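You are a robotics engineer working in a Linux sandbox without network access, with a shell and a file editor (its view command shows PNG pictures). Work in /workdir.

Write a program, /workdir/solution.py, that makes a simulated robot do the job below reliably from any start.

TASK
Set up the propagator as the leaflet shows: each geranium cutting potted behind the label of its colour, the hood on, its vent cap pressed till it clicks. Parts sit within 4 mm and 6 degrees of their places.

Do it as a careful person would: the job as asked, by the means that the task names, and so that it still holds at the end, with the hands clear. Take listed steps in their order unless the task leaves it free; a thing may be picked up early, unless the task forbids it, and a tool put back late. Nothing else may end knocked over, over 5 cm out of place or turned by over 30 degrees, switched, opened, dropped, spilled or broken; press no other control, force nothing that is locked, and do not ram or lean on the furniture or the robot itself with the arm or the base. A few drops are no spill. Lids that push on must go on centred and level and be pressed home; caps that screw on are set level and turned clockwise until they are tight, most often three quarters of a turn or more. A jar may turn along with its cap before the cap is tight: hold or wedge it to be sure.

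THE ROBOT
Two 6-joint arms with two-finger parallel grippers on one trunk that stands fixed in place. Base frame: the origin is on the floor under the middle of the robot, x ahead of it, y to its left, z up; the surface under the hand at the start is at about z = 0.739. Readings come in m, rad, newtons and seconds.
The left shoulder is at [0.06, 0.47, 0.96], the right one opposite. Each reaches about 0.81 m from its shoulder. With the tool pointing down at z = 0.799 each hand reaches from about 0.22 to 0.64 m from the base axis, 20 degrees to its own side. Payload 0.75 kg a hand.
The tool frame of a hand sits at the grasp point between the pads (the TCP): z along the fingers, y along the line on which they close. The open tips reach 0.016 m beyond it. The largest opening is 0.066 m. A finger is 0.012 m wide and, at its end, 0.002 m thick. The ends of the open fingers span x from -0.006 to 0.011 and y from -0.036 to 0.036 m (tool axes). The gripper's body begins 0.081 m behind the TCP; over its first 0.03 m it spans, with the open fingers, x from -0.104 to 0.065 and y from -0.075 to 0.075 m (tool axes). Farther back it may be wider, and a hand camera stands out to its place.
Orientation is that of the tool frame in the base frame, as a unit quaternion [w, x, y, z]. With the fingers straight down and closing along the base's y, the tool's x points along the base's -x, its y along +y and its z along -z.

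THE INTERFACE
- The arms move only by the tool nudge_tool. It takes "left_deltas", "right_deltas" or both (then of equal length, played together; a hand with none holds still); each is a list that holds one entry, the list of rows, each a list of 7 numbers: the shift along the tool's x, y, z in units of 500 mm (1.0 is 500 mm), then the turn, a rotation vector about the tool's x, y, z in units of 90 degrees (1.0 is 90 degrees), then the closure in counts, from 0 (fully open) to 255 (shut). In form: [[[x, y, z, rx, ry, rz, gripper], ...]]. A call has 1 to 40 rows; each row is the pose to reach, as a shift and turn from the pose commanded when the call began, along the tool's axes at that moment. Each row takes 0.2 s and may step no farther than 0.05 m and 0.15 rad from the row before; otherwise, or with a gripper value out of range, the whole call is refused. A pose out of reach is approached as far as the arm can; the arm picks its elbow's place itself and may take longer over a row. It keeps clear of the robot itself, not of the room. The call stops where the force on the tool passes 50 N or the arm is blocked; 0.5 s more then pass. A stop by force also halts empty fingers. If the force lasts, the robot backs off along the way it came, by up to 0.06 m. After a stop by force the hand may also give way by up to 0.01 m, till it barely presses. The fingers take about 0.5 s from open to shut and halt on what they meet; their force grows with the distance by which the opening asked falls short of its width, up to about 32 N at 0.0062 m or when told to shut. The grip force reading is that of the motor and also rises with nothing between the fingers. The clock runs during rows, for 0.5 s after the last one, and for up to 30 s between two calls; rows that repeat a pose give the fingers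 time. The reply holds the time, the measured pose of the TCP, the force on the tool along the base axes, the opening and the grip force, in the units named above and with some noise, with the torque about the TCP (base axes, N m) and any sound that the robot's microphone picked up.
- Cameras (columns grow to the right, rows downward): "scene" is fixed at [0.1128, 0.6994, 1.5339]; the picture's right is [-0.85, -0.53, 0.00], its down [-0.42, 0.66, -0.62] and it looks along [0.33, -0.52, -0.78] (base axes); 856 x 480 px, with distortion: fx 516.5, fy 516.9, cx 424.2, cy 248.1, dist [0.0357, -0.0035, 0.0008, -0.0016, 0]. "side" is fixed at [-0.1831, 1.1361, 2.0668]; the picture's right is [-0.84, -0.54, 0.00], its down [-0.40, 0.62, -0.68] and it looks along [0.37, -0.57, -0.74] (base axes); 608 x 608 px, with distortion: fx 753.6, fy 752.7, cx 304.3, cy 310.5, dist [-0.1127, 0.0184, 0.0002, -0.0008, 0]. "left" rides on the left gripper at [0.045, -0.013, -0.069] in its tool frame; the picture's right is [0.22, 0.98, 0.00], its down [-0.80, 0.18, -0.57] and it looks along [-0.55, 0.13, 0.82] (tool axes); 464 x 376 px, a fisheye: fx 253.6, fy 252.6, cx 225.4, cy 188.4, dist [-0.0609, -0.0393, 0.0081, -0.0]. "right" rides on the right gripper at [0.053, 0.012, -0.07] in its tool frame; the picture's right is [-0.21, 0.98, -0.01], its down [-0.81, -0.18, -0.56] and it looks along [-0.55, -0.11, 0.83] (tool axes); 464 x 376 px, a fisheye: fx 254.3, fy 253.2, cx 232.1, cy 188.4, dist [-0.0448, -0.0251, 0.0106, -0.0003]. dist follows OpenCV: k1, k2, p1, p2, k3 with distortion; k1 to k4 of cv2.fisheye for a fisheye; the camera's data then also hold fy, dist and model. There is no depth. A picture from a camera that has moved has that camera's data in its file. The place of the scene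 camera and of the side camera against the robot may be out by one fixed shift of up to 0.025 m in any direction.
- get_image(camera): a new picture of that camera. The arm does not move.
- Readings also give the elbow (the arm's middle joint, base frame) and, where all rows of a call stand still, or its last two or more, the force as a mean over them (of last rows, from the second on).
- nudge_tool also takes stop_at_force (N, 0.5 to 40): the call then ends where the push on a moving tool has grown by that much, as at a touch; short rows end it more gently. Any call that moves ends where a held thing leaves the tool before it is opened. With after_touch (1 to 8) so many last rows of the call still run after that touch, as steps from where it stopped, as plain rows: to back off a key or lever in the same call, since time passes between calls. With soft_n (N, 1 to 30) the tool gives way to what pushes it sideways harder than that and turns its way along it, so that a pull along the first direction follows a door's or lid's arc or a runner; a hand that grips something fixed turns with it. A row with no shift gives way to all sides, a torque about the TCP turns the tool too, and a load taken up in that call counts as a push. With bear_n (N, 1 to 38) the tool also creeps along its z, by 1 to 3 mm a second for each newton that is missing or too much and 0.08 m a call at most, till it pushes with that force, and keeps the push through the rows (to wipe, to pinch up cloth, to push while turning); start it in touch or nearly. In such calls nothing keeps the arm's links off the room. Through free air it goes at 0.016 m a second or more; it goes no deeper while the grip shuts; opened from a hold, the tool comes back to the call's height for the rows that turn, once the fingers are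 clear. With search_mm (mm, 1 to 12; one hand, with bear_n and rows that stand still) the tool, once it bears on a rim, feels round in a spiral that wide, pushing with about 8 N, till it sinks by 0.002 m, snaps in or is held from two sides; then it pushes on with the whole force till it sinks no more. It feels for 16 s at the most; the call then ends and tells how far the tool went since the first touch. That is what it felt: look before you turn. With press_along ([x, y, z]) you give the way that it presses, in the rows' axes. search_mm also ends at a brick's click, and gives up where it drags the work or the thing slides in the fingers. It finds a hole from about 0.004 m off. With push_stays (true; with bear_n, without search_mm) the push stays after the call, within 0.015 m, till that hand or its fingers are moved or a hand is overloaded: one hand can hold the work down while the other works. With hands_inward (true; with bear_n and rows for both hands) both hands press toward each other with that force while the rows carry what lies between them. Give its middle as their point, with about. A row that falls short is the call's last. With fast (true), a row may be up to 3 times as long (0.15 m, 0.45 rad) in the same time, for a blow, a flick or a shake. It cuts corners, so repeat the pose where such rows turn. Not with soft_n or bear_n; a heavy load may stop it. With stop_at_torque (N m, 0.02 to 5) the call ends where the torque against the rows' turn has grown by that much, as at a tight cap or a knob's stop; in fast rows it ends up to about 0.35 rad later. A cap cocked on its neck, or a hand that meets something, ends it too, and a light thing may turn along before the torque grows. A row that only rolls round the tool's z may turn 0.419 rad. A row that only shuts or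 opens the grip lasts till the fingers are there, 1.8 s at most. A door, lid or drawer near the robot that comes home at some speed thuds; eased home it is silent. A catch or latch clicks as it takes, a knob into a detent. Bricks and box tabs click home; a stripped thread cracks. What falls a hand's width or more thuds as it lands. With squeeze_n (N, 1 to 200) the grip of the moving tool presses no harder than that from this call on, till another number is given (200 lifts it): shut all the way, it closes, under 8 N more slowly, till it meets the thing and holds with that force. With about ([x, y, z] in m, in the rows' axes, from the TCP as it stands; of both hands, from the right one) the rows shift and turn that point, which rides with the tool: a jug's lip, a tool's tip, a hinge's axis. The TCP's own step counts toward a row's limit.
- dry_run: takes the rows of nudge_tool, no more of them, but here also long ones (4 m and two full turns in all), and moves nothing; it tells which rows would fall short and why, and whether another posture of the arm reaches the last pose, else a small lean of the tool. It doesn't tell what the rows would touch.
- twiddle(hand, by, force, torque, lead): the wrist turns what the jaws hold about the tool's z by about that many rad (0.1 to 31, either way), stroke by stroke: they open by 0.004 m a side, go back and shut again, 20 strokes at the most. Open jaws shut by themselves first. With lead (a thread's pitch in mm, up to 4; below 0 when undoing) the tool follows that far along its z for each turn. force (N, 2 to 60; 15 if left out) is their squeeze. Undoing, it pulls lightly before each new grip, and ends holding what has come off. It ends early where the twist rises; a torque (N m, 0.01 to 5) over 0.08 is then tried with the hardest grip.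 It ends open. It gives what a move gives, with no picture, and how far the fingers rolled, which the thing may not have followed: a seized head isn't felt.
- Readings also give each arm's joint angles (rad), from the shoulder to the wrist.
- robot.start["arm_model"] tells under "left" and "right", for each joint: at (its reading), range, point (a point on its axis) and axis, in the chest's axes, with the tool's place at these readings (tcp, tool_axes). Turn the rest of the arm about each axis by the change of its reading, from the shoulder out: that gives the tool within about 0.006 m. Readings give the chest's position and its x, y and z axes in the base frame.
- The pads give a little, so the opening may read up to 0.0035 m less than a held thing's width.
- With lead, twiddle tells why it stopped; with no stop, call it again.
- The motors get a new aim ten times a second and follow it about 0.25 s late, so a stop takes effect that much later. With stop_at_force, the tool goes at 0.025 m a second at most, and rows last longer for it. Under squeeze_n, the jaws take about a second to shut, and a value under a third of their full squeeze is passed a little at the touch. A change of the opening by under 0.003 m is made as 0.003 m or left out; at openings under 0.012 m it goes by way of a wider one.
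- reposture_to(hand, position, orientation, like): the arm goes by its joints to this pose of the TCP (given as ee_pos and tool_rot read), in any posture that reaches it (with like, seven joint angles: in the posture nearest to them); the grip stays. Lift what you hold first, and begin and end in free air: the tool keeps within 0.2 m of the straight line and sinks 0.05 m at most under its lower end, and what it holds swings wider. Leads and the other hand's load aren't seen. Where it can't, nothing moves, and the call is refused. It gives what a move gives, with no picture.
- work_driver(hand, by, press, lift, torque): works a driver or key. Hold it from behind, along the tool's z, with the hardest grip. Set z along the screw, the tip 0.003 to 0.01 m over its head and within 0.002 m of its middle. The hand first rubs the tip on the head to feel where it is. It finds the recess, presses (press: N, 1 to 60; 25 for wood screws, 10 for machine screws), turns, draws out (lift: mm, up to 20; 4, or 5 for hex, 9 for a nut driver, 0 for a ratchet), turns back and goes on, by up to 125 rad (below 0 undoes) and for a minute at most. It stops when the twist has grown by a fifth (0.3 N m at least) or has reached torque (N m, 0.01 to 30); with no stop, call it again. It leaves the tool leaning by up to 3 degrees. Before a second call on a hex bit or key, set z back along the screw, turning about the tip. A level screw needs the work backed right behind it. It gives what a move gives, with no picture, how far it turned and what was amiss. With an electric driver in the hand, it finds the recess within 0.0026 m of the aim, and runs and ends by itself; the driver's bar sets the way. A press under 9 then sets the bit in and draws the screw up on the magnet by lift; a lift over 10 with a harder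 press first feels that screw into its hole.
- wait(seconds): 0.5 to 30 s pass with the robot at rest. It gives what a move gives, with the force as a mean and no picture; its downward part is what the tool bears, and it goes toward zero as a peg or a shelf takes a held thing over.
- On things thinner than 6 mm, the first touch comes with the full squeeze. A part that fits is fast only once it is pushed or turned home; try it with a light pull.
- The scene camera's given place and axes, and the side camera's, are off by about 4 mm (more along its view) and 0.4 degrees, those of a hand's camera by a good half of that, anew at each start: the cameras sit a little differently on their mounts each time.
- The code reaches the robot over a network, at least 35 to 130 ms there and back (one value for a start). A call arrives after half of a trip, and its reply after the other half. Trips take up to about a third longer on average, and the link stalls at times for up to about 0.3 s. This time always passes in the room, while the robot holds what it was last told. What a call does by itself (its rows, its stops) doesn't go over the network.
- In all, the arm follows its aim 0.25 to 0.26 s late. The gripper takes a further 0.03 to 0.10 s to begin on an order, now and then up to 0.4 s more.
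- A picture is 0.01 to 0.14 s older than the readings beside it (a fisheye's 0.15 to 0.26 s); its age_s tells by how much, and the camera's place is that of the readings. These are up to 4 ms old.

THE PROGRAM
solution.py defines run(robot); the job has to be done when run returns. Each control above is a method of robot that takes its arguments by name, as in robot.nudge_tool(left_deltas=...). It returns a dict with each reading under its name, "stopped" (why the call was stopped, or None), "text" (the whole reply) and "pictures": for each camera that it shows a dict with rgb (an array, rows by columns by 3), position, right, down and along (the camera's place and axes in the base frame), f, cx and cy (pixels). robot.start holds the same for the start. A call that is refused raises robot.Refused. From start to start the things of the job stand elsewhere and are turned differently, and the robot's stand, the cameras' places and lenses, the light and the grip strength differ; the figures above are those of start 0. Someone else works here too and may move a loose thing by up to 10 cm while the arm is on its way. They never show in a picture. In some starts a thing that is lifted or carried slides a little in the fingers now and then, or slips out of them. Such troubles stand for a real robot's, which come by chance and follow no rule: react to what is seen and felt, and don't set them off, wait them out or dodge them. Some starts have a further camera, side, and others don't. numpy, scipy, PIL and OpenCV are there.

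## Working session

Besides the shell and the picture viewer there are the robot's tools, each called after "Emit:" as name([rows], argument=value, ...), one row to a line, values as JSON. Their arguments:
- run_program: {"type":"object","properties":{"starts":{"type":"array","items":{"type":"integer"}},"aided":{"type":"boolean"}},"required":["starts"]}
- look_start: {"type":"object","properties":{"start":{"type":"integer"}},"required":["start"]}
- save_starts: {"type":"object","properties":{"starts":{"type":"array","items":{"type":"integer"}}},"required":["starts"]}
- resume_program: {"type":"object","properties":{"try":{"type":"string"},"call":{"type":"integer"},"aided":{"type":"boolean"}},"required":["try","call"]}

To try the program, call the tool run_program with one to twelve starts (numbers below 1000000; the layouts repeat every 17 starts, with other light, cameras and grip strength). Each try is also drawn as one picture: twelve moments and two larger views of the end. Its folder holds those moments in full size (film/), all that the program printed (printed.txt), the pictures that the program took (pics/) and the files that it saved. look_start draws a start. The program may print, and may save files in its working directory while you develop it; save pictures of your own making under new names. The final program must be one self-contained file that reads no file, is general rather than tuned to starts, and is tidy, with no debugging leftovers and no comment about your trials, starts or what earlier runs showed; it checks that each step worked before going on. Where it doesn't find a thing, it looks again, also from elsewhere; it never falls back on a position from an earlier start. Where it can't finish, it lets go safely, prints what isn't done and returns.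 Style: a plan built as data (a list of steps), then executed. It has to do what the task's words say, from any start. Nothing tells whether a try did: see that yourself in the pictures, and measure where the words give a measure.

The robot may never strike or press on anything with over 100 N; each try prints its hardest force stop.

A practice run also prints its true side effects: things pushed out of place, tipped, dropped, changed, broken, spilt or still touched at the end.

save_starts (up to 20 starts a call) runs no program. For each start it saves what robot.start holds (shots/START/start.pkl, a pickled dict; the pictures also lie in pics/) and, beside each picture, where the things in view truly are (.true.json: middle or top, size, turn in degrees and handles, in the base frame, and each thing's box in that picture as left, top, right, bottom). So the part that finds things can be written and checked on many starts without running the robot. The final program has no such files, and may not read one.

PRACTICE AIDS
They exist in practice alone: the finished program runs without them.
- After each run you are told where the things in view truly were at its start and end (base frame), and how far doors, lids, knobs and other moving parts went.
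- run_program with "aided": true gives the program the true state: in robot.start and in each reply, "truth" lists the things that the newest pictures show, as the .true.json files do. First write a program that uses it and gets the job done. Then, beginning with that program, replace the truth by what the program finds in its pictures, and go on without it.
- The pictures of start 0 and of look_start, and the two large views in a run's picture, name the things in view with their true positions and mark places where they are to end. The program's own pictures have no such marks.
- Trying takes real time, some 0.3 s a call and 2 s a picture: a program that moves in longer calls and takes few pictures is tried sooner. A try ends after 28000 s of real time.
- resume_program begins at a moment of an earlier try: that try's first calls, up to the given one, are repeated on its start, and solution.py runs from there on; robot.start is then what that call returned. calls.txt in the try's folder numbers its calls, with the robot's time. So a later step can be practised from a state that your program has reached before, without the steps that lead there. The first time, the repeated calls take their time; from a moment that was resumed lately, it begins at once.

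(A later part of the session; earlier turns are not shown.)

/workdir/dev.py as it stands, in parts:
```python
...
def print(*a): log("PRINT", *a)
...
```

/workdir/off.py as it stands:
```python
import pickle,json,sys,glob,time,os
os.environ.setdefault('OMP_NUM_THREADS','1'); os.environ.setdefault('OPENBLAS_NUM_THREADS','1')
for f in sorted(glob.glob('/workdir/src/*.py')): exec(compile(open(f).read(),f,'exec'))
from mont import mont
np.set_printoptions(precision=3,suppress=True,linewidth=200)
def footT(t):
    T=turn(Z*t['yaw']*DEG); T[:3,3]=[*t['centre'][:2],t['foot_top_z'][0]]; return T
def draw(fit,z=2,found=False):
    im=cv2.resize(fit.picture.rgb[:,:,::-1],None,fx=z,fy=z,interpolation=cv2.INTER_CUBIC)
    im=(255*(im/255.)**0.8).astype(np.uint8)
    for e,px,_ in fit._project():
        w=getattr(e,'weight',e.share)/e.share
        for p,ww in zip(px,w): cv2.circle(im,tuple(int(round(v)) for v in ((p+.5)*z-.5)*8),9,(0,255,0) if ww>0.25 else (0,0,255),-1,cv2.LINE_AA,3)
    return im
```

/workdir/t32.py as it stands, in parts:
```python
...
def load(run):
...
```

Emit:
run_program(starts=[108,121,122,123,124,126,127,129], aided=true)

```text
start 108: the program ran to its end; ended at 952 s after 522 calls; force stops 0; side effects: none; picture: runs/044_start108/film.png
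truly, at the start (base frame, m): propagator base middle [0.47, 0.285, 0.759], turned -75.0 degrees; pot grid middle [0.337, 0.275, 0.74], turned 102.0 degrees; clay pot middle [0.337, 0.467, 0.762], turned -82.0 degrees; red geranium cutting middle [0.473, 0.032, 0.786], turned -52.0 degrees; red plant label middle [0.551, 0.568, 0.772], turned 81.0 degrees; clay pot middle [0.302, 0.648, 0.762], turned -80.0 degrees; white geranium cutting middle [0.367, 0.056, 0.786], turned -60.0 degrees; white plant label middle [0.495, 0.483, 0.772], turned -113.0 degrees; clay pot middle [0.423, 0.485, 0.762], turned -82.0 degrees; pink geranium cutting middle [0.378, -0.063, 0.786], turned -99.0 degrees; pink plant label middle [0.535, 0.524, 0.772], turned -98.0 degrees; clay pot middle [0.409, 0.609, 0.762], turned -103.0 degrees; purple geranium cutting middle [0.43, -0.025, 0.786], turned 119.0 degrees; purple plant label middle [0.55, 0.623, 0.772], turned -106.0 degrees; clear hood middle [0.651, 0.223, 0.793], turned -75.0 degrees; vent cap middle [0.566, 0.036, 0.745], turned -113.0 degrees
truly, at the end (base frame, m): propagator base middle [0.47, 0.284, 0.759], turned -75.0 degrees; pot grid middle [0.469, 0.283, 0.768], turned -75.0 degrees; clay pot middle [0.507, 0.189, 0.77], turned -82.0 degrees; red geranium cutting middle [0.459, 0.384, 0.798], turned 91.0 degrees; red plant label middle [0.409, 0.372, 0.775], turned -76.0 degrees; clay pot middle [0.456, 0.384, 0.77], turned -153.0 degrees; white geranium cutting middle [0.471, 0.32, 0.798], turned -72.0 degrees; white plant label middle [0.426, 0.306, 0.775], turned 105.0 degrees; clay pot middle [0.473, 0.319, 0.77], turned -84.0 degrees; pink geranium cutting middle [0.489, 0.254, 0.798], turned -4.0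 degrees; pink plant label middle [0.443, 0.242, 0.775], turned 105.0 degrees; clay pot middle [0.49, 0.254, 0.77], turned -163.0 degrees; purple geranium cutting middle [0.508, 0.188, 0.798], turned -148.0 degrees; purple plant label middle [0.46, 0.177, 0.775], turned 105.0 degrees; clear hood middle [0.469, 0.284, 0.832], turned -75.0 degrees; vent cap middle [0.491, 0.198, 0.876], turned -143.0 degrees

start 121: the program ran to its end; ended at 988 s after 537 calls; force stops 0; side effects: none; picture: runs/044_start121/film.png
truly, at the start (base frame, m): propagator base middle [0.464, 0.041, 0.754], turned -107.0 degrees; pot grid middle [0.318, 0.101, 0.736], turned 88.0 degrees; clay pot middle [0.323, 0.297, 0.756], turned -73.0 degrees; red geranium cutting middle [0.358, -0.245, 0.779], turned -78.0 degrees; red plant label middle [0.52, 0.389, 0.767], turned 125.0 degrees; clay pot middle [0.33, 0.394, 0.756], turned -100.0 degrees; white geranium cutting middle [0.407, -0.302, 0.779], turned -90.0 degrees; white plant label middle [0.532, 0.357, 0.767], turned 115.0 degrees; clay pot middle [0.439, 0.252, 0.756], turned -93.0 degrees; pink geranium cutting middle [0.45, -0.211, 0.779], turned -113.0 degrees; pink plant label middle [0.574, 0.324, 0.767], turned 101.0 degrees; clay pot middle [0.414, 0.328, 0.756], turned -80.0 degrees; purple geranium cutting middle [0.327, -0.085, 0.779], turned -99.0 degrees; purple plant label middle [0.586, 0.269, 0.767], turned 113.0 degrees; clear hood middle [0.616, 0.019, 0.786], turned -101.0 degrees; vent cap middle [0.536, -0.202, 0.741], turned -103.0 degrees
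truly, at the end (base frame, m): propagator base middle [0.46, 0.044, 0.754], turned -108.0 degrees; pot grid middle [0.461, 0.044, 0.762], turned -108.0 degrees; clay pot middle [0.481, 0.071, 0.764], turned 61.0 degrees; red geranium cutting middle [0.503, 0.132, 0.79], turned 82.0 degrees; red plant label middle [0.456, 0.145, 0.768], turned -108.0 degrees; clay pot middle [0.5, 0.131, 0.764], turned 30.0 degrees; white geranium cutting middle [0.481, 0.073, 0.79], turned -126.0 degrees; white plant label middle [0.437, 0.085, 0.769], turned 72.0 degrees; clay pot middle [0.462, 0.011, 0.764], turned 99.0 degrees; pink geranium cutting middle [0.462, 0.012, 0.79], turned -71.0 degrees; pink plant label middle [0.418, 0.024, 0.769], turned 72.0 degrees; clay pot middle [0.442, -0.05, 0.764], turned -52.0 degrees; purple geranium cutting middle [0.443, -0.051, 0.79], turned -101.0 degrees; purple plant label middle [0.4, -0.036, 0.769], turned 72.0 degrees; clear hood middle [0.459, 0.043, 0.823], turned -108.0 degrees; vent cap middle [0.433, -0.037, 0.865], turned -91.0 degrees

start 122: the program ran to its end; ended at 1065 s after 568 calls; force stops 0; side effects: none; picture: runs/044_start122/film.png
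truly, at the start (base frame, m): propagator base middle [0.501, 0.128, 0.769], turned -86.0 degrees; pot grid middle [0.356, 0.111, 0.75], turned -91.0 degrees; clay pot middle [0.33, 0.309, 0.772], turned -77.0 degrees; red geranium cutting middle [0.485, -0.154, 0.795], turned -123.0 degrees; red plant label middle [0.605, 0.401, 0.782], turned -133.0 degrees; clay pot middle [0.325, 0.464, 0.772], turned -55.0 degrees; white geranium cutting middle [0.424, -0.177, 0.795], turned -61.0 degrees; white plant label middle [0.535, 0.327, 0.782], turned 51.0 degrees; clay pot middle [0.459, 0.365, 0.772], turned -165.0 degrees; pink geranium cutting middle [0.434, -0.094, 0.795], turned -73.0 degrees; pink plant label middle [0.556, 0.372, 0.782], turned -123.0 degrees; clay pot middle [0.43, 0.452, 0.772], turned -85.0 degrees; purple geranium cutting middle [0.344, -0.085, 0.795], turned -105.0 degrees; purple plant label middle [0.627, 0.437, 0.782], turned 62.0 degrees; clear hood middle [0.652, 0.111, 0.802], turned -86.0 degrees; vent cap middle [0.632, -0.142, 0.755], turned -84.0 degrees
truly, at the end (base frame, m): propagator base middle [0.507, 0.127, 0.769], turned -88.0 degrees; pot grid middle [0.508, 0.127, 0.777], turned -88.0 degrees; clay pot middle [0.519, 0.16, 0.779], turned -133.0 degrees; red geranium cutting middle [0.517, 0.23, 0.807], turned -178.0 degrees; red plant label middle [0.469, 0.225, 0.784], turned 92.0 degrees; clay pot middle [0.517, 0.226, 0.779], turned -6.0 degrees; white geranium cutting middle [0.521, 0.16, 0.807], turned 136.0 degrees; white plant label middle [0.472, 0.158, 0.784], turned 92.0 degrees; clay pot middle [0.522, 0.028, 0.779], turned -147.0 degrees; pink geranium cutting middle [0.518, 0.094, 0.807], turned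 20.0 degrees; pink plant label middle [0.473, 0.093, 0.784], turned 91.0 degrees; clay pot middle [0.52, 0.094, 0.779], turned -81.0 degrees; purple geranium cutting middle [0.523, 0.028, 0.807], turned -72.0 degrees; purple plant label middle [0.475, 0.027, 0.784], turned -89.0 degrees; clear hood middle [0.507, 0.126, 0.841], turned -88.0 degrees; vent cap middle [0.51, 0.038, 0.885], turned -37.0 degrees

start 123: the program ran to its end; ended at 920 s after 483 calls; force stops 0; side effects: none; picture: runs/044_start123/film.png
truly, at the start (base frame, m): propagator base middle [0.498, 0.326, 0.77], turned -90.0 degrees; pot grid middle [0.343, 0.315, 0.751], turned -80.0 degrees; clay pot middle [0.319, 0.504, 0.773], turned -102.0 degrees; red geranium cutting middle [0.331, -0.015, 0.797], turned -77.0 degrees; red plant label middle [0.506, 0.606, 0.783], turned 116.0 degrees; clay pot middle [0.36, 0.658, 0.773], turned -126.0 degrees; white geranium cutting middle [0.311, 0.111, 0.797], turned -89.0 degrees; white plant label middle [0.476, 0.71, 0.783], turned -66.0 degrees; clay pot middle [0.389, 0.531, 0.773], turned -64.0 degrees; pink geranium cutting middle [0.501, -0.02, 0.797], turned -75.0 degrees; pink plant label middle [0.538, 0.594, 0.783], turned -59.0 degrees; clay pot middle [0.433, 0.599, 0.773], turned -79.0 degrees; purple geranium cutting middle [0.447, 0.103, 0.797], turned 85.0 degrees; purple plant label middle [0.511, 0.667, 0.783], turned 101.0 degrees; clear hood middle [0.643, 0.279, 0.804], turned -87.0 degrees; vent cap middle [0.623, 0.06, 0.756], turned -81.0 degrees
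truly, at the end (base frame, m): propagator base middle [0.497, 0.325, 0.77], turned -90.0 degrees; pot grid middle [0.497, 0.325, 0.779], turned -90.0 degrees; clay pot middle [0.509, 0.359, 0.781], turned -174.0 degrees; red geranium cutting middle [0.513, 0.425, 0.809], turned 60.0 degrees; red plant label middle [0.459, 0.427, 0.786], turned 90.0 degrees; clay pot middle [0.51, 0.223, 0.781], turned -165.0 degrees; white geranium cutting middle [0.509, 0.361, 0.809], turned -112.0 degrees; white plant label middle [0.46, 0.359, 0.786], turned -90.0 degrees; clay pot middle [0.51, 0.427, 0.781], turned -15.0 degrees; pink geranium cutting middle [0.51, 0.292, 0.809], turned 20.0 degrees; pink plant label middle [0.459, 0.291, 0.786], turned -90.0 degrees; clay pot middle [0.51, 0.291, 0.781], turned -165.0 degrees; purple geranium cutting middle [0.509, 0.226, 0.809], turned 70.0 degrees; purple plant label middle [0.458, 0.223, 0.786], turned -90.0 degrees; clear hood middle [0.497, 0.326, 0.844], turned -90.0 degrees; vent cap middle [0.496, 0.236, 0.889], turned -66.0 degrees

start 124: the program ran to its end; ended at 868 s after 483 calls; force stops 0; side effects: none; picture: runs/044_start124/film.png
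truly, at the start (base frame, m): propagator base middle [0.487, 0.284, 0.768], turned -88.0 degrees; pot grid middle [0.322, 0.308, 0.75], turned -88.0 degrees; clay pot middle [0.279, 0.504, 0.771], turned -72.0 degrees; red geranium cutting middle [0.509, 0.084, 0.794], turned -85.0 degrees; red plant label middle [0.643, 0.616, 0.78], turned -86.0 degrees; clay pot middle [0.261, 0.619, 0.771], turned -59.0 degrees; white geranium cutting middle [0.295, 0.108, 0.794], turned -36.0 degrees; white plant label middle [0.637, 0.559, 0.78], turned -94.0 degrees; clay pot middle [0.438, 0.483, 0.771], turned -105.0 degrees; pink geranium cutting middle [0.333, -0.028, 0.794], turned -130.0 degrees; pink plant label middle [0.637, 0.521, 0.78], turned -81.0 degrees; clay pot middle [0.372, 0.581, 0.771], turned -121.0 degrees; purple geranium cutting middle [0.502, 0.006, 0.794], turned -120.0 degrees; purple plant label middle [0.643, 0.697, 0.78], turned -81.0 degrees; clear hood middle [0.641, 0.293, 0.801], turned -77.0 degrees; vent cap middle [0.58, 0.117, 0.755], turned 37.0 degrees
truly, at the end (base frame, m): propagator base middle [0.49, 0.283, 0.768], turned -89.0 degrees; pot grid middle [0.491, 0.282, 0.776], turned -89.0 degrees; clay pot middle [0.503, 0.25, 0.778], turned -37.0 degrees; red geranium cutting middle [0.502, 0.377, 0.805], turned 23.0 degrees; red plant label middle [0.454, 0.379, 0.783], turned -89.0 degrees; clay pot middle [0.501, 0.315, 0.778], turned -144.0 degrees; white geranium cutting middle [0.499, 0.315, 0.805], turned -34.0 degrees; white plant label middle [0.456, 0.314, 0.783], turned -89.0 degrees; clay pot middle [0.5, 0.38, 0.778], turned 1.0 degrees; pink geranium cutting middle [0.501, 0.251, 0.805], turned 3.0 degrees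; pink plant label middle [0.457, 0.249, 0.783], turned -89.0 degrees; clay pot middle [0.504, 0.186, 0.778], turned 179.0 degrees; purple geranium cutting middle [0.507, 0.185, 0.805], turned -59.0 degrees; purple plant label middle [0.457, 0.185, 0.783], turned -89.0 degrees; clear hood middle [0.489, 0.284, 0.839], turned -89.0 degrees; vent cap middle [0.49, 0.199, 0.881], turned -20.0 degrees

start 126: the program ran to its end; ended at 1060 s after 549 calls; force stops 0; side effects: none; picture: runs/044_start126/film.png
truly, at the start (base frame, m): propagator base middle [0.525, 0.184, 0.766], turned -98.0 degrees; pot grid middle [0.37, 0.246, 0.748], turned -95.0 degrees; clay pot middle [0.394, 0.457, 0.769], turned -109.0 degrees; red geranium cutting middle [0.437, -0.033, 0.792], turned -91.0 degrees; red plant label middle [0.623, 0.457, 0.778], turned 99.0 degrees; clay pot middle [0.413, 0.548, 0.769], turned -86.0 degrees; white geranium cutting middle [0.317, -0.089, 0.792], turned -104.0 degrees; white plant label middle [0.652, 0.425, 0.778], turned 103.0 degrees; clay pot middle [0.475, 0.412, 0.769], turned -104.0 degrees; pink geranium cutting middle [0.335, 0.0, 0.792], turned 158.0 degrees; pink plant label middle [0.645, 0.566, 0.778], turned 103.0 degrees; clay pot middle [0.5, 0.526, 0.769], turned -83.0 degrees; purple geranium cutting middle [0.486, -0.103, 0.792], turned -68.0 degrees; purple plant label middle [0.623, 0.508, 0.778], turned 97.0 degrees; clear hood middle [0.676, 0.164, 0.799], turned -104.0 degrees; vent cap middle [0.519, -0.005, 0.752], turned -93.0 degrees
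truly, at the end (base frame, m): propagator base middle [0.521, 0.184, 0.766], turned -97.0 degrees; pot grid middle [0.522, 0.183, 0.774], turned -97.0 degrees; clay pot middle [0.521, 0.086, 0.776], turned 143.0 degrees; red geranium cutting middle [0.542, 0.279, 0.804], turned -92.0 degrees; red plant label middle [0.499, 0.285, 0.781], turned 83.0 degrees; clay pot middle [0.544, 0.279, 0.776], turned -150.0 degrees; white geranium cutting middle [0.539, 0.217, 0.804], turned -111.0 degrees; white plant label middle [0.491, 0.22, 0.781], turned 83.0 degrees; clay pot middle [0.538, 0.215, 0.776], turned -138.0 degrees; pink geranium cutting middle [0.529, 0.148, 0.804], turned 151.0 degrees; pink plant label middle [0.482, 0.156, 0.781], turned 83.0 degrees; clay pot middle [0.529, 0.151, 0.776], turned 15.0 degrees; purple geranium cutting middle [0.523, 0.086, 0.804], turned -8.0 degrees; purple plant label middle [0.475, 0.091, 0.781], turned 84.0 degrees; clear hood middle [0.522, 0.185, 0.837], turned -97.0 degrees; vent cap middle [0.512, 0.099, 0.88], turned -83.0 degrees

start 127: the program ran to its end; ended at 953 s after 517 calls; force stops 0; side effects: none; picture: runs/044_start127/film.png
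truly, at the start (base frame, m): propagator base middle [0.537, 0.151, 0.762], turned -90.0 degrees; pot grid middle [0.384, 0.166, 0.743], turned -97.0 degrees; clay pot middle [0.356, 0.36, 0.765], turned -90.0 degrees; red geranium cutting middle [0.401, -0.03, 0.788], turned -103.0 degrees; red plant label middle [0.613, 0.433, 0.775], turned 109.0 degrees; clay pot middle [0.425, 0.476, 0.765], turned -78.0 degrees; white geranium cutting middle [0.32, -0.026, 0.788], turned -84.0 degrees; white plant label middle [0.581, 0.517, 0.775], turned -67.0 degrees; clay pot middle [0.457, 0.402, 0.765], turned -93.0 degrees; pink geranium cutting middle [0.478, -0.196, 0.788], turned -89.0 degrees; pink plant label middle [0.584, 0.476, 0.775], turned 113.0 degrees; clay pot middle [0.495, 0.511, 0.765], turned -89.0 degrees; purple geranium cutting middle [0.494, -0.058, 0.788], turned -66.0 degrees; purple plant label middle [0.61, 0.377, 0.775], turned -76.0 degrees; clear hood middle [0.68, 0.169, 0.795], turned -89.0 degrees; vent cap middle [0.533, -0.093, 0.748], turned -109.0 degrees
truly, at the end (base frame, m): propagator base middle [0.531, 0.153, 0.762], turned -92.0 degrees; pot grid middle [0.532, 0.152, 0.77], turned -92.0 degrees; clay pot middle [0.543, 0.185, 0.772], turned -75.0 degrees; red geranium cutting middle [0.543, 0.252, 0.8], turned -107.0 degrees; red plant label middle [0.499, 0.252, 0.777], turned 88.0 degrees; clay pot middle [0.545, 0.251, 0.772], turned -122.0 degrees; white geranium cutting middle [0.541, 0.188, 0.8], turned -85.0 degrees; white plant label middle [0.496, 0.187, 0.777], turned -92.0 degrees; clay pot middle [0.54, 0.055, 0.772], turned 103.0 degrees; pink geranium cutting middle [0.541, 0.12, 0.8], turned -60.0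 degrees; pink plant label middle [0.496, 0.121, 0.777], turned 89.0 degrees; clay pot middle [0.542, 0.12, 0.772], turned -179.0 degrees; purple geranium cutting middle [0.541, 0.056, 0.8], turned -40.0 degrees; purple plant label middle [0.494, 0.055, 0.777], turned -92.0 degrees; clear hood middle [0.53, 0.153, 0.834], turned -92.0 degrees; vent cap middle [0.527, 0.066, 0.877], turned -50.0 degrees

start 129: the program ran to its end; ended at 1017 s after 537 calls; force stops 0; side effects: none; picture: runs/044_start129/film.png
truly, at the start (base frame, m): propagator base middle [0.55, 0.129, 0.756], turned -97.0 degrees; pot grid middle [0.407, 0.144, 0.737], turned -92.0 degrees; clay pot middle [0.41, 0.352, 0.759], turned -81.0 degrees; red geranium cutting middle [0.5, -0.144, 0.782], turned -102.0 degrees; red plant label middle [0.589, 0.413, 0.768], turned 92.0 degrees; clay pot middle [0.392, 0.48, 0.759], turned -84.0 degrees; white geranium cutting middle [0.363, -0.103, 0.782], turned -72.0 degrees; white plant label middle [0.578, 0.355, 0.768], turned 101.0 degrees; clay pot middle [0.5, 0.374, 0.759], turned -87.0 degrees; pink geranium cutting middle [0.464, -0.091, 0.782], turned -57.0 degrees; pink plant label middle [0.585, 0.509, 0.768], turned 92.0 degrees; clay pot middle [0.515, 0.463, 0.759], turned -105.0 degrees; purple geranium cutting middle [0.417, -0.165, 0.782], turned -74.0 degrees; purple plant label middle [0.597, 0.468, 0.768], turned 94.0 degrees; clear hood middle [0.688, 0.081, 0.789], turned -96.0 degrees; vent cap middle [0.627, -0.131, 0.742], turned -46.0 degrees
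truly, at the end (base frame, m): propagator base middle [0.551, 0.128, 0.756], turned -98.0 degrees; pot grid middle [0.551, 0.129, 0.764], turned -98.0 degrees; clay pot middle [0.567, 0.159, 0.766], turned 48.0 degrees; red geranium cutting middle [0.575, 0.224, 0.794], turned -126.0 degrees; red plant label middle [0.53, 0.231, 0.771], turned 82.0 degrees; clay pot middle [0.577, 0.224, 0.766], turned 41.0 degrees; white geranium cutting middle [0.566, 0.157, 0.794], turned 10.0 degrees; white plant label middle [0.521, 0.165, 0.771], turned 82.0 degrees; clay pot middle [0.549, 0.029, 0.766], turned -156.0 degrees; pink geranium cutting middle [0.558, 0.094, 0.794], turned 0.0 degrees; pink plant label middle [0.512, 0.1, 0.771], turned -98.0 degrees; clay pot middle [0.558, 0.093, 0.766], turned 127.0 degrees; purple geranium cutting middle [0.551, 0.026, 0.794], turned -113.0 degrees; purple plant label middle [0.502, 0.036, 0.771], turned 82.0 degrees; clear hood middle [0.55, 0.129, 0.828], turned -98.0 degrees; vent cap middle [0.538, 0.043, 0.871], turned -10.0 degrees
```

```bash
cd /workdir; cp -r src src_044; python sm.py 044 | cut -c1-300
```

```text
## 044_start108 381:relay-ca | 407:SEAT red label False [-1.8 4. -0.6] 2 | 459:ins-ho | 512:heard: snap | 522:The propagator is set up.
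## 044_start121 158:relay-recu | 178:moved red cutting | 178:relay-recu | 395:ins-pila | 527:heard: snap | 537:The propagator is set up.
## 044_start122 154:relay-recu | 201:relay-whcu | 423:SEAT white label False [-0.7 5.2 0.7] 4 | 451:relay-ca | 504:ins-ho | 554:heard: snap | 568:The propagator is set up.
## 044_start123 313:ins-rela | 473:heard: snap | 483:The propagator is set up.
## 044_start124 383:relay-ca | 473:heard: snap | 483:The propagator is set up.
## 044_start126 73:moved purple pot | 301:ins-rela | 384:ins-whla | 440:relay-ca | 537:heard: snap | 549:The propagator is set up.
## 044_start127 204:relay-picu | 403:relay-ca | 503:heard: snap | 517:The propagator is set up.
## 044_start129 158:relay-recu | 375:ins-pila | 430:relay-ca | 526:heard: snap | 537:The propagator is set up.
```

View /workdir/runs/044_start122/film.png

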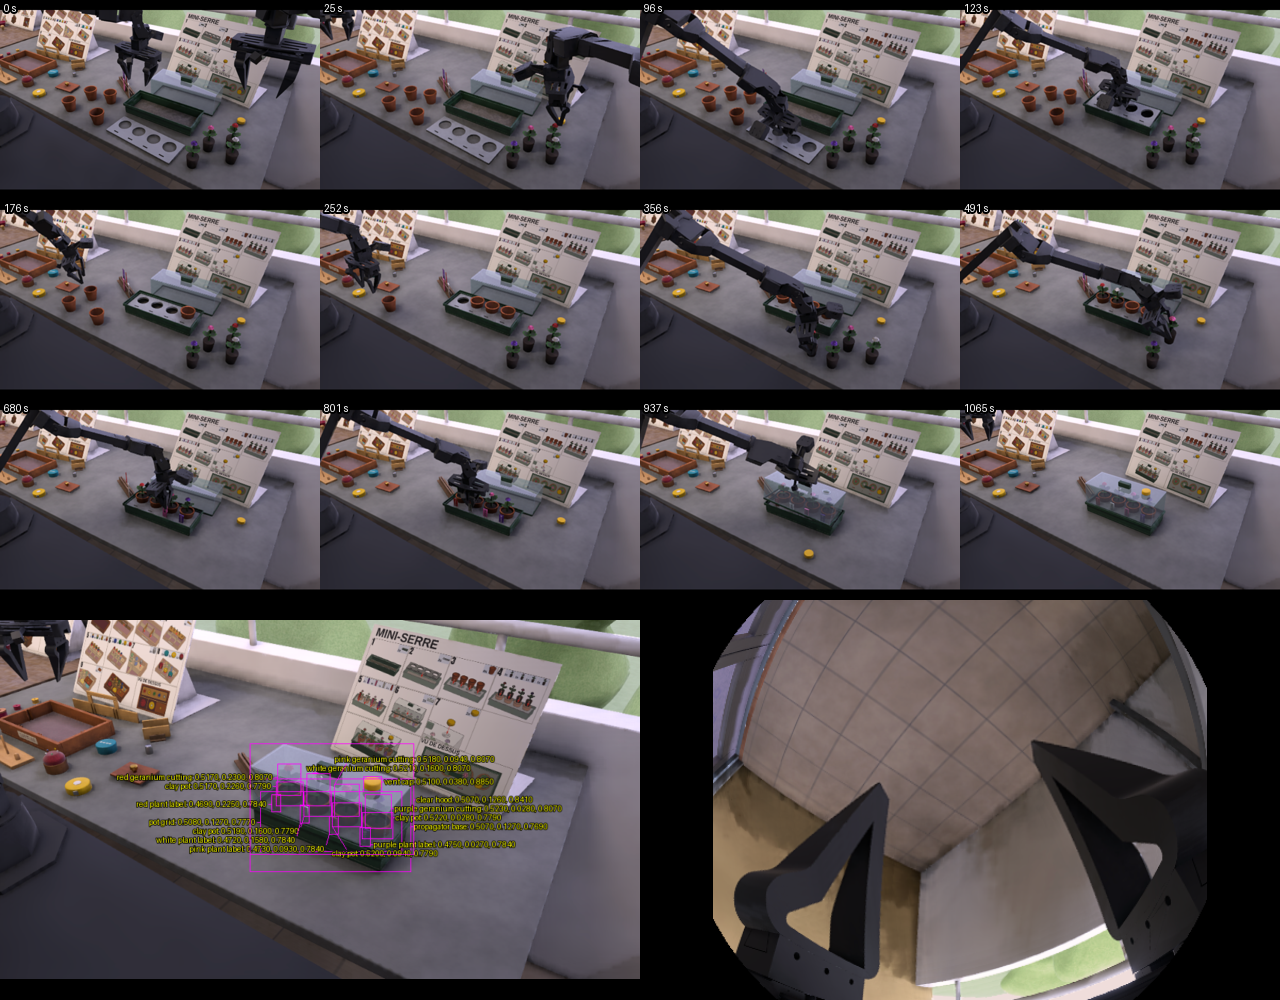

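```bash
cd /workdir && ls runs/044_start122 | head -20; ls runs/044_start122/pics | tail -4; ls runs/044_start122/film; sed -n 1,40p see.py
```

```text
calls.txt
dev.pkl
film
film.png
log.txt
pics
printed.txt
solution.py
598_left.json
598_left.png
618_left.json
618_left.png
00_0s.png
01_25s.png
02_96s.png
03_123s.png
04_176s.png
05_252s.png
06_356s.png
07_491s.png
08_680s.png
09_801s.png
10_937s.png
11_1065s.png
from off import *
_s=open('/workdir/dev.py').read(); exec(_s[_s.index('def six('):_s.index('SNAPS = {}')])
class Run:
    def __init__(s,run):
        s.dir=sorted(glob.glob(f'/workdir/runs/{run}*'),key=len)[0]; s.d=pickle.load(open(s.dir+'/dev.pkl','rb')); s.start=s.d['start']; s.w=World(s)
        s.files=sorted((f for f in glob.glob(s.dir+'/pics/*.png') if not os.path.basename(f).startswith('000')),key=lambda f:int(os.path.basename(f).split('_')[0]))
        s.truths=[c[2].get('truth') for c in s.d['calls'] if c[0]=='get_image']
    def pic(s,n,after=False):
        cam,a,b=s.d['snaps'][n]; f=s.files[n-1]; assert cam in f,(f,cam); j=json.load(open(f[:-4]+'.json')); j['rgb']=cv2.imread(f)[:,:,::-1].copy()
        restore(s.w,{**b,'cov':a['cov']} if after and b else a); return s.w.situate(Picture(cam,j))
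if __name__=='__main__':
    r=Run(sys.argv[1]); ims=[]
    for a in sys.argv[4:]:
        raw=a.endswith('r'); p=r.pic(int(a.rstrip('r')),True); f=Fit(r.w,p,[] if raw else r.w.known())
        for e,px,_ in f._project(): fo,c=e.locate(px,2); e.weight=e.share*(c>0)*(np.linalg.norm(fo-px,axis=1)<1.2)
        ims.append(draw(f,float(sys.argv[3])))
    mont(ims,int(sys.argv[2]),labels=sys.argv[4:])
```

```bash
cd /workdir && cat > t35.py <<'E'
import pickle,glob,sys,numpy as np,math
np.set_printoptions(precision=1,suppress=True,linewidth=200)
R=lambda a:np.array([[math.cos(math.radians(a)),-math.sin(math.radians(a))],[math.sin(math.radians(a)),math.cos(math.radians(a))]])
first=True
for a in sys.argv[1:]:
  for d in sorted(glob.glob(f'runs/{a}*')):
    D=pickle.load(open(d+'/dev.pkl','rb')); T=[c[2].get('truth') for c in D['calls'] if c[0]=='get_image']
    T=[t for t in T if t and sum('cutting' in x['name'] for x in t)==4 and sum('clay' in x['name'] for x in t)==4][-1]
    if first: print([x for x in T if 'cutting' in x['name']][0]); first=False
    out=[]
    for c in T:
        if 'cutting' in c['name']:
            p=min((x for x in T if 'clay' in x['name']),key=lambda x:np.linalg.norm(np.subtract(x['centre'],c['centre'])))
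            o=np.subtract(c['centre'],p['centre'])*1000
            out.append('%s z%.1f t%s/%s'%(o[:2]@R(c['yaw']),o[2],c.get('tilt'),p.get('tilt')))
    print(d[-8:],*out,sep=' | ')
E
python t35.py 044 032
```

```text
{'name': 'red geranium cutting', 'centre': [0.459, 0.384, 0.798], 'size': [0.048, 0.046, 0.1], 'yaw': 91.0, 'tilt': 0, 'foot_top_z': [0.748, 0.848]}
start108 | [-0.1 -3. ] z28.0 t0/0 | [-1.6 -1.6] z28.0 t0/0 | [-1.  -0.1] z28.0 t0/0 | [-0.3  1.4] z28.0 t0/0
start121 | [ 1.4 -2.8] z26.0 t0/0 | [-1.6 -1.2] z26.0 t0/0 | [-0.9  0.3] z26.0 t0/0 | [0.8 1.2] z26.0 t0/0
start122 | [-0.1 -4. ] z28.0 t0/0 | [-1.4 -1.4] z28.0 t0/0 | [-1.9  0.7] z28.0 t0/0 | [0.3 1. ] z28.0 t0/0
start123 | [-0.2 -3.6] z28.0 t0/0 | [-1.9 -0.7] z28.0 t0/0 | [0.3 0.9] z28.0 t0/0 | [2.5 2. ] z28.0 t0/0
start124 | [ 0.7 -3.5] z27.0 t0/0 | [-1.7 -1.1] z27.0 t0/0 | [-1.9  1.1] z27.0 t0/0 | [2.4 2.1] z27.0 t0/0
start126 | [ 0.1 -2. ] z28.0 t0/0 | [-2.2  0.2] z28.0 t0/0 | [-1.5  2.6] z28.0 t0/0 | [2.  0.3] z28.0 t0/0
start127 | [-0.4 -2.2] z28.0 t0/0 | [-3.2 -1.7] z28.0 t0/0 | [-0.5 -0.9] z28.0 t0/0 | [0.1 1.4] z28.0 t0/0
start129 | [ 1.2 -1.6] z28.0 t0/0 | [-1.3 -1.8] z28.0 t0/0 | [0. 1.] z28.0 t0/0 | [2. 3.] z28.0 t0/0
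start103 | [-0.3 -2.2] z29.0 t0/0 | [-2.6 -1.1] z29.0 t0/0 | [-1.3  1.8] z29.0 t0/0 | [1.6 1.6] z29.0 t0/0
start104 | [ 1.1 -2. ] z26.0 t0/0 | [-0.2 -1.4] z26.0 t0/0 | [0.5 0.9] z26.0 t0/0 | [1.8 1.3] z26.0 t0/0
start105 | [ 1.8 -3.6] z28.0 t0/0 | [-1.4 -0.2] z28.0 t0/0 | [-0.9  0.4] z28.0 t0/0 | [2.2 2.3] z28.0 t0/0
start108 | [ 387.8 -239.5] z24.0 t0/0 | [ 370.9 -179.5] z24.0 t0/0 | [517.1 123.4] z24.0 t0/0 | [-475.4  157.2] z24.0 t0/0
start113 | [-0.4 -3.6] z27.0 t0/0 | [-2.6 -1.2] z27.0 t0/0 | [-1.4  2.9] z27.0 t0/0 | [1.9 2.5] z27.0 t0/0
start115 | [ 1.1 -3. ] z28.0 t0/0 | [-1.4 -0.1] z28.0 t0/0 | [-0.4  1.4] z28.0 t0/0 | [1.6 2.3] z28.0 t0/0
start116 | [ 1. -2.] z28.0 t0/0 | [-0.7  0.7] z28.0 t0/0 | [-1.2  0.8] z28.0 t0/0 | [0.9 0.5] z28.0 t0/0
start117 | [-0.4 -1.9] z28.0 t0/0 | [0. 0.] z28.0 t0/0 | [0.1 1.4] z28.0 t0/0 | [1.3 3.4] z28.0 t0/0
```

```bash
cd /workdir && cat src/65_lookout.py src/45_fitting.py
```

```text
AHEAD = np.array([0.5, 0.15, TABLE_HEIGHT])
# Where each hand's camera is aimed, from the base's middle (m), with the hand's swerve and pitch (degrees).
OUTLOOKS = {
    "right": [(-0.07, -0.1, 0, 0), (-0.13, -0.22, 0, 10), (-0.09, -0.22, 55, -10), (-0.02, -0.24, -55, 10), (0.08, -0.22, 0, 15)],
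    "left": [(-0.07, 0.1, 0, 0), (0.12, 0, 0, 15), (0.05, 0.15, -55, 10), (-0.02, 0.2, 55, -10), (0.08, 0.3, 0, -10),
             (0.06, 0.28, -65, -15)],
}


class Lookout:
    """Finds the parts, at first and whenever one is not where it was thought to be."""

    def __init__(self, world):
        self.world = world
        self.blank = world.belief.mean.copy(), world.belief.cov.copy()
        self.vouched = set()  # parts that were missed during this step, yet turned out not to have moved

    def fixed_pictures(self):
        for arm in self.world.arms.values():
            arm.park()
        return [self.world.picture(camera) for camera in sorted(self.world.fixed_cameras)]

    def picture_of(self, arm, point, swerve, pitch, distance=0.3):
        self.world.make_room(arm)
        arm.travel(arm.view(point, swerve * DEG, pitch * DEG, distance))
        return self.world.picture(arm.side)

    def first_survey(self):
        """Calibrate all cameras on the large parts, then find the rest in all pictures together."""
        world, base = self.world, self.world.parts["base"]
        pictures = [*map(world.picture, sorted(world.fixed_cameras)), *self.fixed_pictures()]
        self.calibrate(pictures)
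        for side, outlooks in OUTLOOKS.items():
            for x, y, swerve, pitch in outlooks:
                middle = base.middle if base.parent else AHEAD
                pictures.append(self.picture_of(world.arms[side], middle + [x, y, 0], swerve, pitch))
                self.register(pictures[-1])
        dice = np.random.default_rng(0)
        orders = [pictures, pictures[::-1], *(dice.permutation(pictures) for _ in range(3))]
        self.calibrate(max(orders, key=self.calibrate))
        for side, picture in {each.name: each for each in pictures if each.name in world.arms}.items():
            world.fit(picture, world.arms[side].fingers_in(picture))
        self.find(pictures, [part for part in world.parts.values() if not part.parent])
        feet = [moved(part.model, part.shape.corners)[:, :2] for part in world.known()]
        if feet:
            world.tabletop = ConvexHull(np.vstack(feet)).equations

    def calibrate(self, pictures):
        """Register pictures from scratch and tell how well they then agree. An early mismatch spoils the later fits."""
        world = self.world
        world.belief.mean, world.belief.cov = map(np.copy, self.blank)
        for part in world.parts.values():
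            part.parent = None
        for picture in pictures:
            self.register(picture)
        world.forget_jitter()
        fits = [Fit(world, picture, world.known()).refine((2,)) for picture in pictures]
        return sum((fit.support[part] - WELL_SEEN) * edges.share.sum() for fit in fits for part, edges in fit.edges.items())

    def register(self, picture):
        """Fit a picture to the known parts, and take up further landmarks that it shows beyond doubt."""
        world = self.world
        known = world.known()
        world.forget_jitter()
        if known and (world.fit(picture, known, WELL_SEEN) or 0) < WELL_SEEN:
            return
        for part in world.parts.values():
            if part.kind in (BASE, GRID, POT) and not part.parent:
                score, place = Survey(world, [picture], world.known()).search(part, [part.rest()], *self.whereabouts(part))[0]
                self.suppose(part, place)
                fit = Fit(world, picture, [part]).search()
                part.doubt(40, 15)
                if score > CONVINCING and fit.refine().support.get(part, 0) > max(0.65, part.kind.visibility):
                    fit.accept()
                else:
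                    part.parent = None

    def whereabouts(self, part):
        """A point and a radius within which a part is to be expected."""
        parts = self.world.parts
        if part.last_parent:
            return part.last_pose[:3, 3], 0.2
        if part.kind is LABEL and parts["rack"].parent:
            return parts["rack"].middle, 0.13
        return (parts["base"].middle, 0.42) if parts["base"].parent else (AHEAD, 0.5)

    def find(self, pictures, parts, fallen=False):
        """Take up those parts whose colours and edges agree with the pictures at some pose."""
        world, belief = self.world, self.world.belief
        survey = Survey(world, pictures, world.standing())
        for part in parts:
            levels = {RACK_PLATE * (part.kind is LABEL), *[0, 36] * fallen}
            candidates = [each for tilt in (0, *part.kind.tumbles * fallen)
                          for each in survey.search(part, [part.rest(tilt, level) for level in levels], *self.whereabouts(part))]
            if part.last_parent in world.known():
                self.suppose(part, part.last_pose)
                candidates.insert(0, (survey.score(part) + CONVINCING, part.last_pose))
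            twins = [other.middle for other in world.standing() if other.kind is part.kind and other is not part]
            before, best, to_beat = (belief.mean, belief.cov), None, CONVINCING + WELL_SEEN
            for score, place in candidates:
                if score > max(CONVINCING / 2, to_beat - 1):
                    belief.mean, belief.cov = map(np.copy, before)
                    support = self.adopt(pictures, part, place)
                    is_taken = any(np.linalg.norm(twin - part.middle) < 15 * MM for twin in twins)
                    is_seen = support > min(WELL_SEEN, part.kind.visibility) or place is part.last_pose
                    if score + support > to_beat and is_seen and not is_taken:
                        best, to_beat = place, score + support
            belief.mean, belief.cov = before
            part.parent = None
            if best is not None:
                self.adopt(pictures, part, best)
                if part.kind is LABEL and not is_upright(best) and survey.is_reversed(part):
                    self.adopt(pictures, part, pose(2 * part.middle - part.pose[:3, 3], part.pose[:3, :3]) @ turn(X * math.pi))
                survey.allow_for([part])

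    def suppose(self, part, place):
        world, rack = self.world, self.world.parts["rack"]
        if part.kind is LABEL and is_upright(place) and rack.parent and np.linalg.norm(place[:3, 3] - rack.middle) < 0.1:
            place = pose(place[:3, 3], rack.pose[:3, :3])
        if part.kind in (BASE, HOOD) and place[1, 0] > 0:
            place = place @ turn(Z * math.pi)
        part.lay(part.last_parent if place is part.last_pose else world.table, place)
        part.doubt(4, 300 / part.shape.radius)

    def adopt(self, pictures, part, place):
        """Take a part to be near a pose and fit it to the nearest pictures. Gives the share of its edges that they show."""
        self.suppose(part, place)
        supports = []
        for picture in sorted(pictures, key=lambda each: np.linalg.norm(each.camera.pose[:3, 3] - part.middle) / each.focal[0]):
            self.world.forget_jitter()
            support = self.world.fit(picture, part.family(), part.kind.visibility) if len(supports) < 5 else None
            supports += [] if support is None else [support]
        return sum(supports) / max(2, len(supports))

    def colour_score(self, pictures, part):
        others = [other for other in self.world.known() if other is not part]
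        return Survey(self.world, pictures, others).score(part)

    def check(self, picture, part, doubt):
        """Follow a part that may have moved by about so many mm, or give it up as lost."""
        part.doubt(doubt, doubt / (5 if part.kind is BASE else 2))
        tracked = self.world.track(picture, part)
        if not tracked and part not in self.vouched:
            needed = 0.1 if tracked is None else 0.4 if part.kind.visibility < WELL_SEEN else math.inf
            if self.colour_score([picture], part) < needed:
                part.lose()
                raise Trouble(f"the {part.name} is not where it was")
        return picture

    def shows(self, picture, part):
        support = Fit(self.world, picture, [part]).refine().support.get(part, 0)
        return support > part.kind.visibility + 0.1 or self.colour_score([picture], part) > 0.4

    def confirm(self, arm, parts):
        """See that parts are where they are thought to be, from further sides if need be. Those that aren't are lost."""
        root = parts[0].root()
        try:
            for swerve in (None, -40, 40, 0):
                if swerve is None:
                    picture = self.world.picture(arm.side)
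                else:
                    picture = self.picture_of(arm, parts[0].middle, swerve, 0, 0.22)
                self.check(picture, root, 2)
                parts = [part for part in parts if not self.shows(picture, part)]
                if not parts:
                    return
            raise Trouble(f"the {parts[0].name} is not seen in its place")
        finally:
            for part in parts[::-1]:
                part.lose()

    def find_again(self):
        """Look for the parts whose places aren't known, from more and more sides."""
        world = self.world
        pictures = self.fixed_pictures()
        for part in world.parts.values():
            for offset in ((0, 0, 0), (-0.1, 0.12, 0), (0.05, -0.15, 0)):
                if part.parent or part.kind is RACK:
                    break
                point = self.whereabouts(part)[0] + offset
                point[2] = world.table.pose[2, 3] + 0.03
                free = [arm for arm in world.arms.values() if not arm.held]
                arm = min(free, key=lambda each: np.linalg.norm(each.shoulder[:3, 3] - point))
                pictures += [self.picture_of(arm, point, swerve, pitch) for swerve, pitch in ((-60, -5), (0, -20), (60, -5))]
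                self.find(pictures, [part], fallen=bool(part.kind.tumbles))
                self.vouched.discard(part)
                if part.parent and part.last_parent and gap_between(part.pose, part.last_pose)[0] < 5 * MM:
                    self.vouched.add(part)


# ---------------------------------------------------------------- fitting shapes to pictures

def edge_samples(shape, eye):
    """All edge samples of a shape: rows, whether they face the eye, tint inside, tint outside (nan: what's behind)."""
    rows, shown, inside, outside = [], [], [], []
    groups = [(*solid.outline(eye), solid.material, None) for solid in shape.solids]
    groups += [(samples, samples[:, 2] < eye[2], inner, outer) for samples, inner, outer in shape.marks]
    for samples, facing, inner, outer in groups:
        rows.append(samples)
        shown.append(facing)
        inside.append(np.tile(TINTS[inner], (len(samples), 1)))
        outside.append(np.tile(TINTS[outer] if outer else [np.nan] * 3, (len(samples), 1)))
    return np.vstack(rows), np.concatenate(shown), np.vstack(inside), np.vstack(outside)


def first_hits(placed, eye, rays, margin=0.0, veiled=False):
    """Distance to the first opaque solid along each ray, and its tint. placed: (shape, model matrix) pairs."""
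    distance = np.full(len(rays), np.inf)
    tint = np.tile(TINTS["table"], (len(rays), 1))
    for shape, model in placed:
        back = np.linalg.inv(model)
        local_eye, local_rays = moved(back, eye), rays @ back[:3, :3].T
        miss = np.linalg.norm(np.cross(shape.middle - local_eye, unit(local_rays)), axis=1)
        near = np.flatnonzero(miss < shape.radius + margin)
        for solid in shape.solids if len(near) else ():
            if veiled or solid.material != "clear":
                entry = solid.entry(local_eye, local_rays[near], margin)
                nearer = entry < distance[near]
                distance[near[nearer]] = entry[nearer]
                tint[near[nearer]] = TINTS[solid.material]
    return distance, tint


class Edges:
    """The edges of a shape that should show in a picture, with the colour step expected across each."""

    def __init__(self, picture, camera, shape, model, others):
        eye, seen_from = camera[:3, 3], inverse(camera) @ model
        rows, shown, inside, outside = edge_samples(shape, moved(np.linalg.inv(model), eye))
        pixels = picture.project(moved(seen_from, rows[:, :3]))
        numbers = np.flatnonzero(shown & picture.shows(pixels))
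        rows, inside, outside, pixels = rows[numbers], inside[numbers], outside[numbers], pixels[numbers]
        points = rows[:, :3]
        along = picture.project(moved(seen_from, points + 0.2 * rows[:, 3:6])) - pixels
        outward = picture.project(moved(seen_from, points + 0.2 * rows[:, 6:])) - pixels
        normals = unit(along)[:, ::-1] * [1, -1]
        normals *= np.sign((normals * outward).sum(1))[:, None]
        distance = np.linalg.norm(moved(model, points) - eye, axis=1)

        beside = picture.rays(pixels + 1.5 * normals) @ camera[:3, :3].T
        behind, tint = first_hits([(shape, model), *others], eye, beside)
        is_mark = ~np.isnan(outside[:, 0])
        step = inside - np.where(is_mark[:, None], outside, tint)
        hue = step - step.mean(1, keepdims=True)
        blend_of = unit(hue + (step - hue) * np.where(np.linalg.norm(hue, axis=1, keepdims=True) > 0.2, 0.012, 1))
        strength = (blend_of * step).sum(1)
        cover = first_hits(others, eye, unit(moved(model, points) - eye), 2.0, shape.faint)[0]
        keep = (strength > 0.15) & (cover > distance - 4 * MM) & (is_mark | (behind > distance - 3 * MM))

        self.picture, self.numbers = picture, numbers[keep]
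        self.points, self.pixels, self.normals = points[keep], pixels[keep], normals[keep]
        self.blend, self.strength, self.distance = blend_of[keep], strength[keep], distance[keep]
        self.contrast = (blend_of * 2 * np.tanh(step / 2)).sum(1)[keep]
        self.roughness = shape.roughness * MM * picture.focal[0] / self.distance
        crowd = np.linalg.norm(self.pixels[:, None] - self.pixels, axis=2) < 3
        self.share = 1 / np.maximum(1, (crowd & (self.normals @ self.normals.T > 0.5)).sum(1))

    def agreement(self, pixels, blur, some=slice(None)):
        """How well the picture shows these edges at each set of pixels: 1 at best."""
        reach = self.normals[some] * max(1.2, 1.2 * blur)
        image = self.picture.smooth(blur)
        step = ((lookup(image, pixels - reach) - lookup(image, pixels + reach)) * self.blend[some]).sum(-1)
        return np.tanh(2.5 * np.maximum(step / self.strength[some], -0.05)) @ self.share[some] / self.share[some].sum()

    def locate(self, pixels, reach):
        """Where the picture has each edge, near these pixels, and how clear it is there (0: not found)."""
        offsets = np.arange(-reach - 1.5, reach + 1.75, 0.5)
        line = pixels[:, None] + offsets[:, None] * self.normals[:, None]
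        along = (self.normals[:, ::-1] * [1, -1])[:, None]
        colours = sum(lookup(self.picture.plain, line + side * along) for side in (-2.1, -0.7, 0.7, 2.1))
        profile = (colours / colours.mean(1, keepdims=True) * self.blend[:, None]).sum(2)
        step = (profile[:, :-4] - profile[:, 4:]) / self.contrast[:, None]
        before, here, after = step[:, :-2], step[:, 1:-1], step[:, 2:]
        offsets = offsets[3:-3]
        peaks = np.where((here >= before) & (here > after), here, 0)
        best = (np.minimum(peaks, 0.8) * np.exp(-0.5 * (offsets / reach) ** 2)).argmax(1)
        before, here, after, peak = (values[np.arange(len(best)), best] for values in (before, here, after, peaks))
        shift = offsets[best] + np.clip(0.25 * (before - after) / np.minimum(before - 2 * here + after, -1e-9), -1, 1)
        return pixels + shift[:, None] * self.normals, np.where(peak > 0.12, np.minimum(peak / 0.35, 1), 0)


class Fit:
    """Pulls a copy of the belief toward the edges that some things show in one picture."""

    def __init__(self, world, picture, things):
        self.world, self.belief, self.picture = world, world.belief, picture
        self.camera = picture.camera
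        self.state = self.belief.mean.copy()
        self.keep(things)

    def _sample(self):
        camera = self.camera.at(self.state)
        placed = {thing: (thing.shape, thing.model_at(self.state)) for thing in (*self.world.known(), *self.things)}
        self.edges = {}
        for thing in self.things:
            others = [entry for other, entry in placed.items() if other is not thing]
            edges = Edges(self.picture, camera, *placed[thing], others + self.picture.screens * thing.scaled)
            if edges.share.sum() >= 5:
                self.edges[thing] = edges
        self.index = np.unique(np.concatenate([self.camera.index, *(thing.index for thing in self.edges)]))

    def keep(self, things):
        self.things, self.support = things, {}
        self._sample()
        return self

    def _project(self):
        """For each thing: the pixels of its edges, and their derivatives by the entries in index."""
        view, view_slopes = slopes(lambda state: inverse(self.camera.at(state)), self.state, self.camera.index)
        for thing, edges in self.edges.items():
            model, model_slopes = slopes(thing.model_at, self.state, thing.index)
            change = np.zeros((len(self.index), 4, 4))
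            change[np.searchsorted(self.index, self.camera.index)] += view_slopes @ model
            change[np.searchsorted(self.index, thing.index)] += view @ model_slopes
            points = moved(view @ model, edges.points)
            pixels = self.picture.project(points)
            lens = np.stack([self.picture.project(points + 1e-6 * axis) - pixels for axis in (X, Y, Z)], 2) / 1e-6
            shifts = np.einsum("kij,nj->nik", change[:, :3], np.c_[edges.points, np.ones(len(points))])
            yield edges, pixels, lens @ shifts

    def search(self):
        """Try many of the poses that the belief allows, and narrow down on those that suit the picture."""
        if not self.edges:
            return self
        parts = list(self._project())
        root = self.belief.root(self.index)
        stride = 1 + sum(len(pixels) for _, pixels, _ in parts) // 300
        some = slice(None, None, stride)
        sway = np.vstack([jacobian[some].reshape(-1, len(root)) for _, _, jacobian in parts]) @ root
        _, sizes, modes = np.linalg.svd(sway / math.sqrt(len(sway) / 2), full_matrices=False)
        if sizes[0] < 1.2:
            return self
        count = min(7, (sizes > 0.5).sum())
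        sizes, modes = sizes[:count], root @ modes[:count].T
        weights = np.sqrt([edges.share.sum() for edges, _, _ in parts])
        dice = np.random.default_rng(0)
        draws, width = 1.3 * dice.standard_normal((int(np.clip(sizes[0] ** 2 * 20, 300, 3000)), count)), 0.4
        for _ in range(7):
            blur = min((0, 1, 2, 3), key=lambda level: abs(level - 0.5 * width * sizes[0]))
            merit = sum(weight * edges.agreement(pixels[some] + np.moveaxis(jacobian[some] @ modes @ draws.T, 2, 0),
                                                 blur, some)
                        for weight, (edges, pixels, jacobian) in zip(weights, parts)) / weights.sum()
            best = draws[np.argsort(0.003 * (draws ** 2).sum(1) - merit)[:12]]
            steps = np.minimum(0.5, 0.6 * width * sizes[0] / sizes) * dice.standard_normal((240, count))
            draws, width = np.vstack([best, np.repeat(best, 20, 0) + steps]), width * 0.65
        self.state[self.index] += modes @ best[0]
        self._sample()
        return self

    def refine(self, reaches=(4, 2.5, 2)):
        """An iterated Kalman update on the nearest edges. Sets support: the share of each thing's edges found."""
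        if not self.edges:
            return self
        prior = self.belief.cov[np.ix_(self.index, self.index)]
        for reach in reaches:
            begun = (self.state - self.belief.mean)[self.index]
            rows = []
            for edges, pixels, jacobian in self._project():
                edges.found, clarity = edges.locate(pixels, reach)
                slope = np.einsum("ni,nik->nk", edges.normals, jacobian)
                rows.append((edges, slope, ((edges.found - pixels) * edges.normals).sum(1) + slope @ begun, clarity))
            change = begun
            for tolerance in (reach, reach / 2, 1.0, 0.8):
                self.information, pull = np.zeros_like(prior), np.zeros(len(prior))
                for edges, slope, miss, clarity in rows:
                    misfit = (miss - slope @ change) / np.hypot(tolerance, edges.roughness)
                    edges.weight = clarity * edges.share / (1 + misfit ** 2) ** 2
                    information, gradient = self._evidence(edges, slope, miss)
                    self.information += information
                    pull += gradient
                self.gain = np.linalg.inv(np.eye(len(prior)) + self.information @ prior)
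                change = prior @ self.gain @ pull
            self.state = self.belief.mean + self.belief.cov[:, self.index] @ self.gain @ pull
        self.surprise = math.sqrt(max(0.0, change @ self.gain @ pull))
        for thing, (edges, slope, miss, clarity) in zip(self.edges, rows):
            allowed = 1.1 + 1.5 * edges.roughness
            self.support[thing] = edges.share @ ((clarity > 0) & (abs(miss - slope @ change) < allowed)) / edges.share.sum()
        return self

    def _evidence(self, edges, slope, miss):
        """Normal equations of one thing's edges, allowing for a common shift and swelling of its outline."""
        weight = edges.weight / (0.45 ** 2 + (2.5 * edges.roughness) ** 2)
        common = np.c_[edges.normals, np.ones(len(miss))]
        slack = 0.2 + 0.7 * edges.roughness.mean()
        both = np.c_[slope, miss]
        coupling = common.T * weight @ both
        inner = common.T * weight @ common + np.diag(1 / np.array([slack, slack, 0.35]) ** 2)
        normal = both.T * weight @ both - coupling.T @ np.linalg.solve(inner, coupling)
        return normal[:-1, :-1], normal[:-1, -1]

    def accept(self):
        columns = self.belief.cov[:, self.index]
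        shrink = columns @ self.gain @ self.information @ columns.T
        self.belief.cov -= (shrink + shrink.T) / 2
        self.belief.mean = self.state
```

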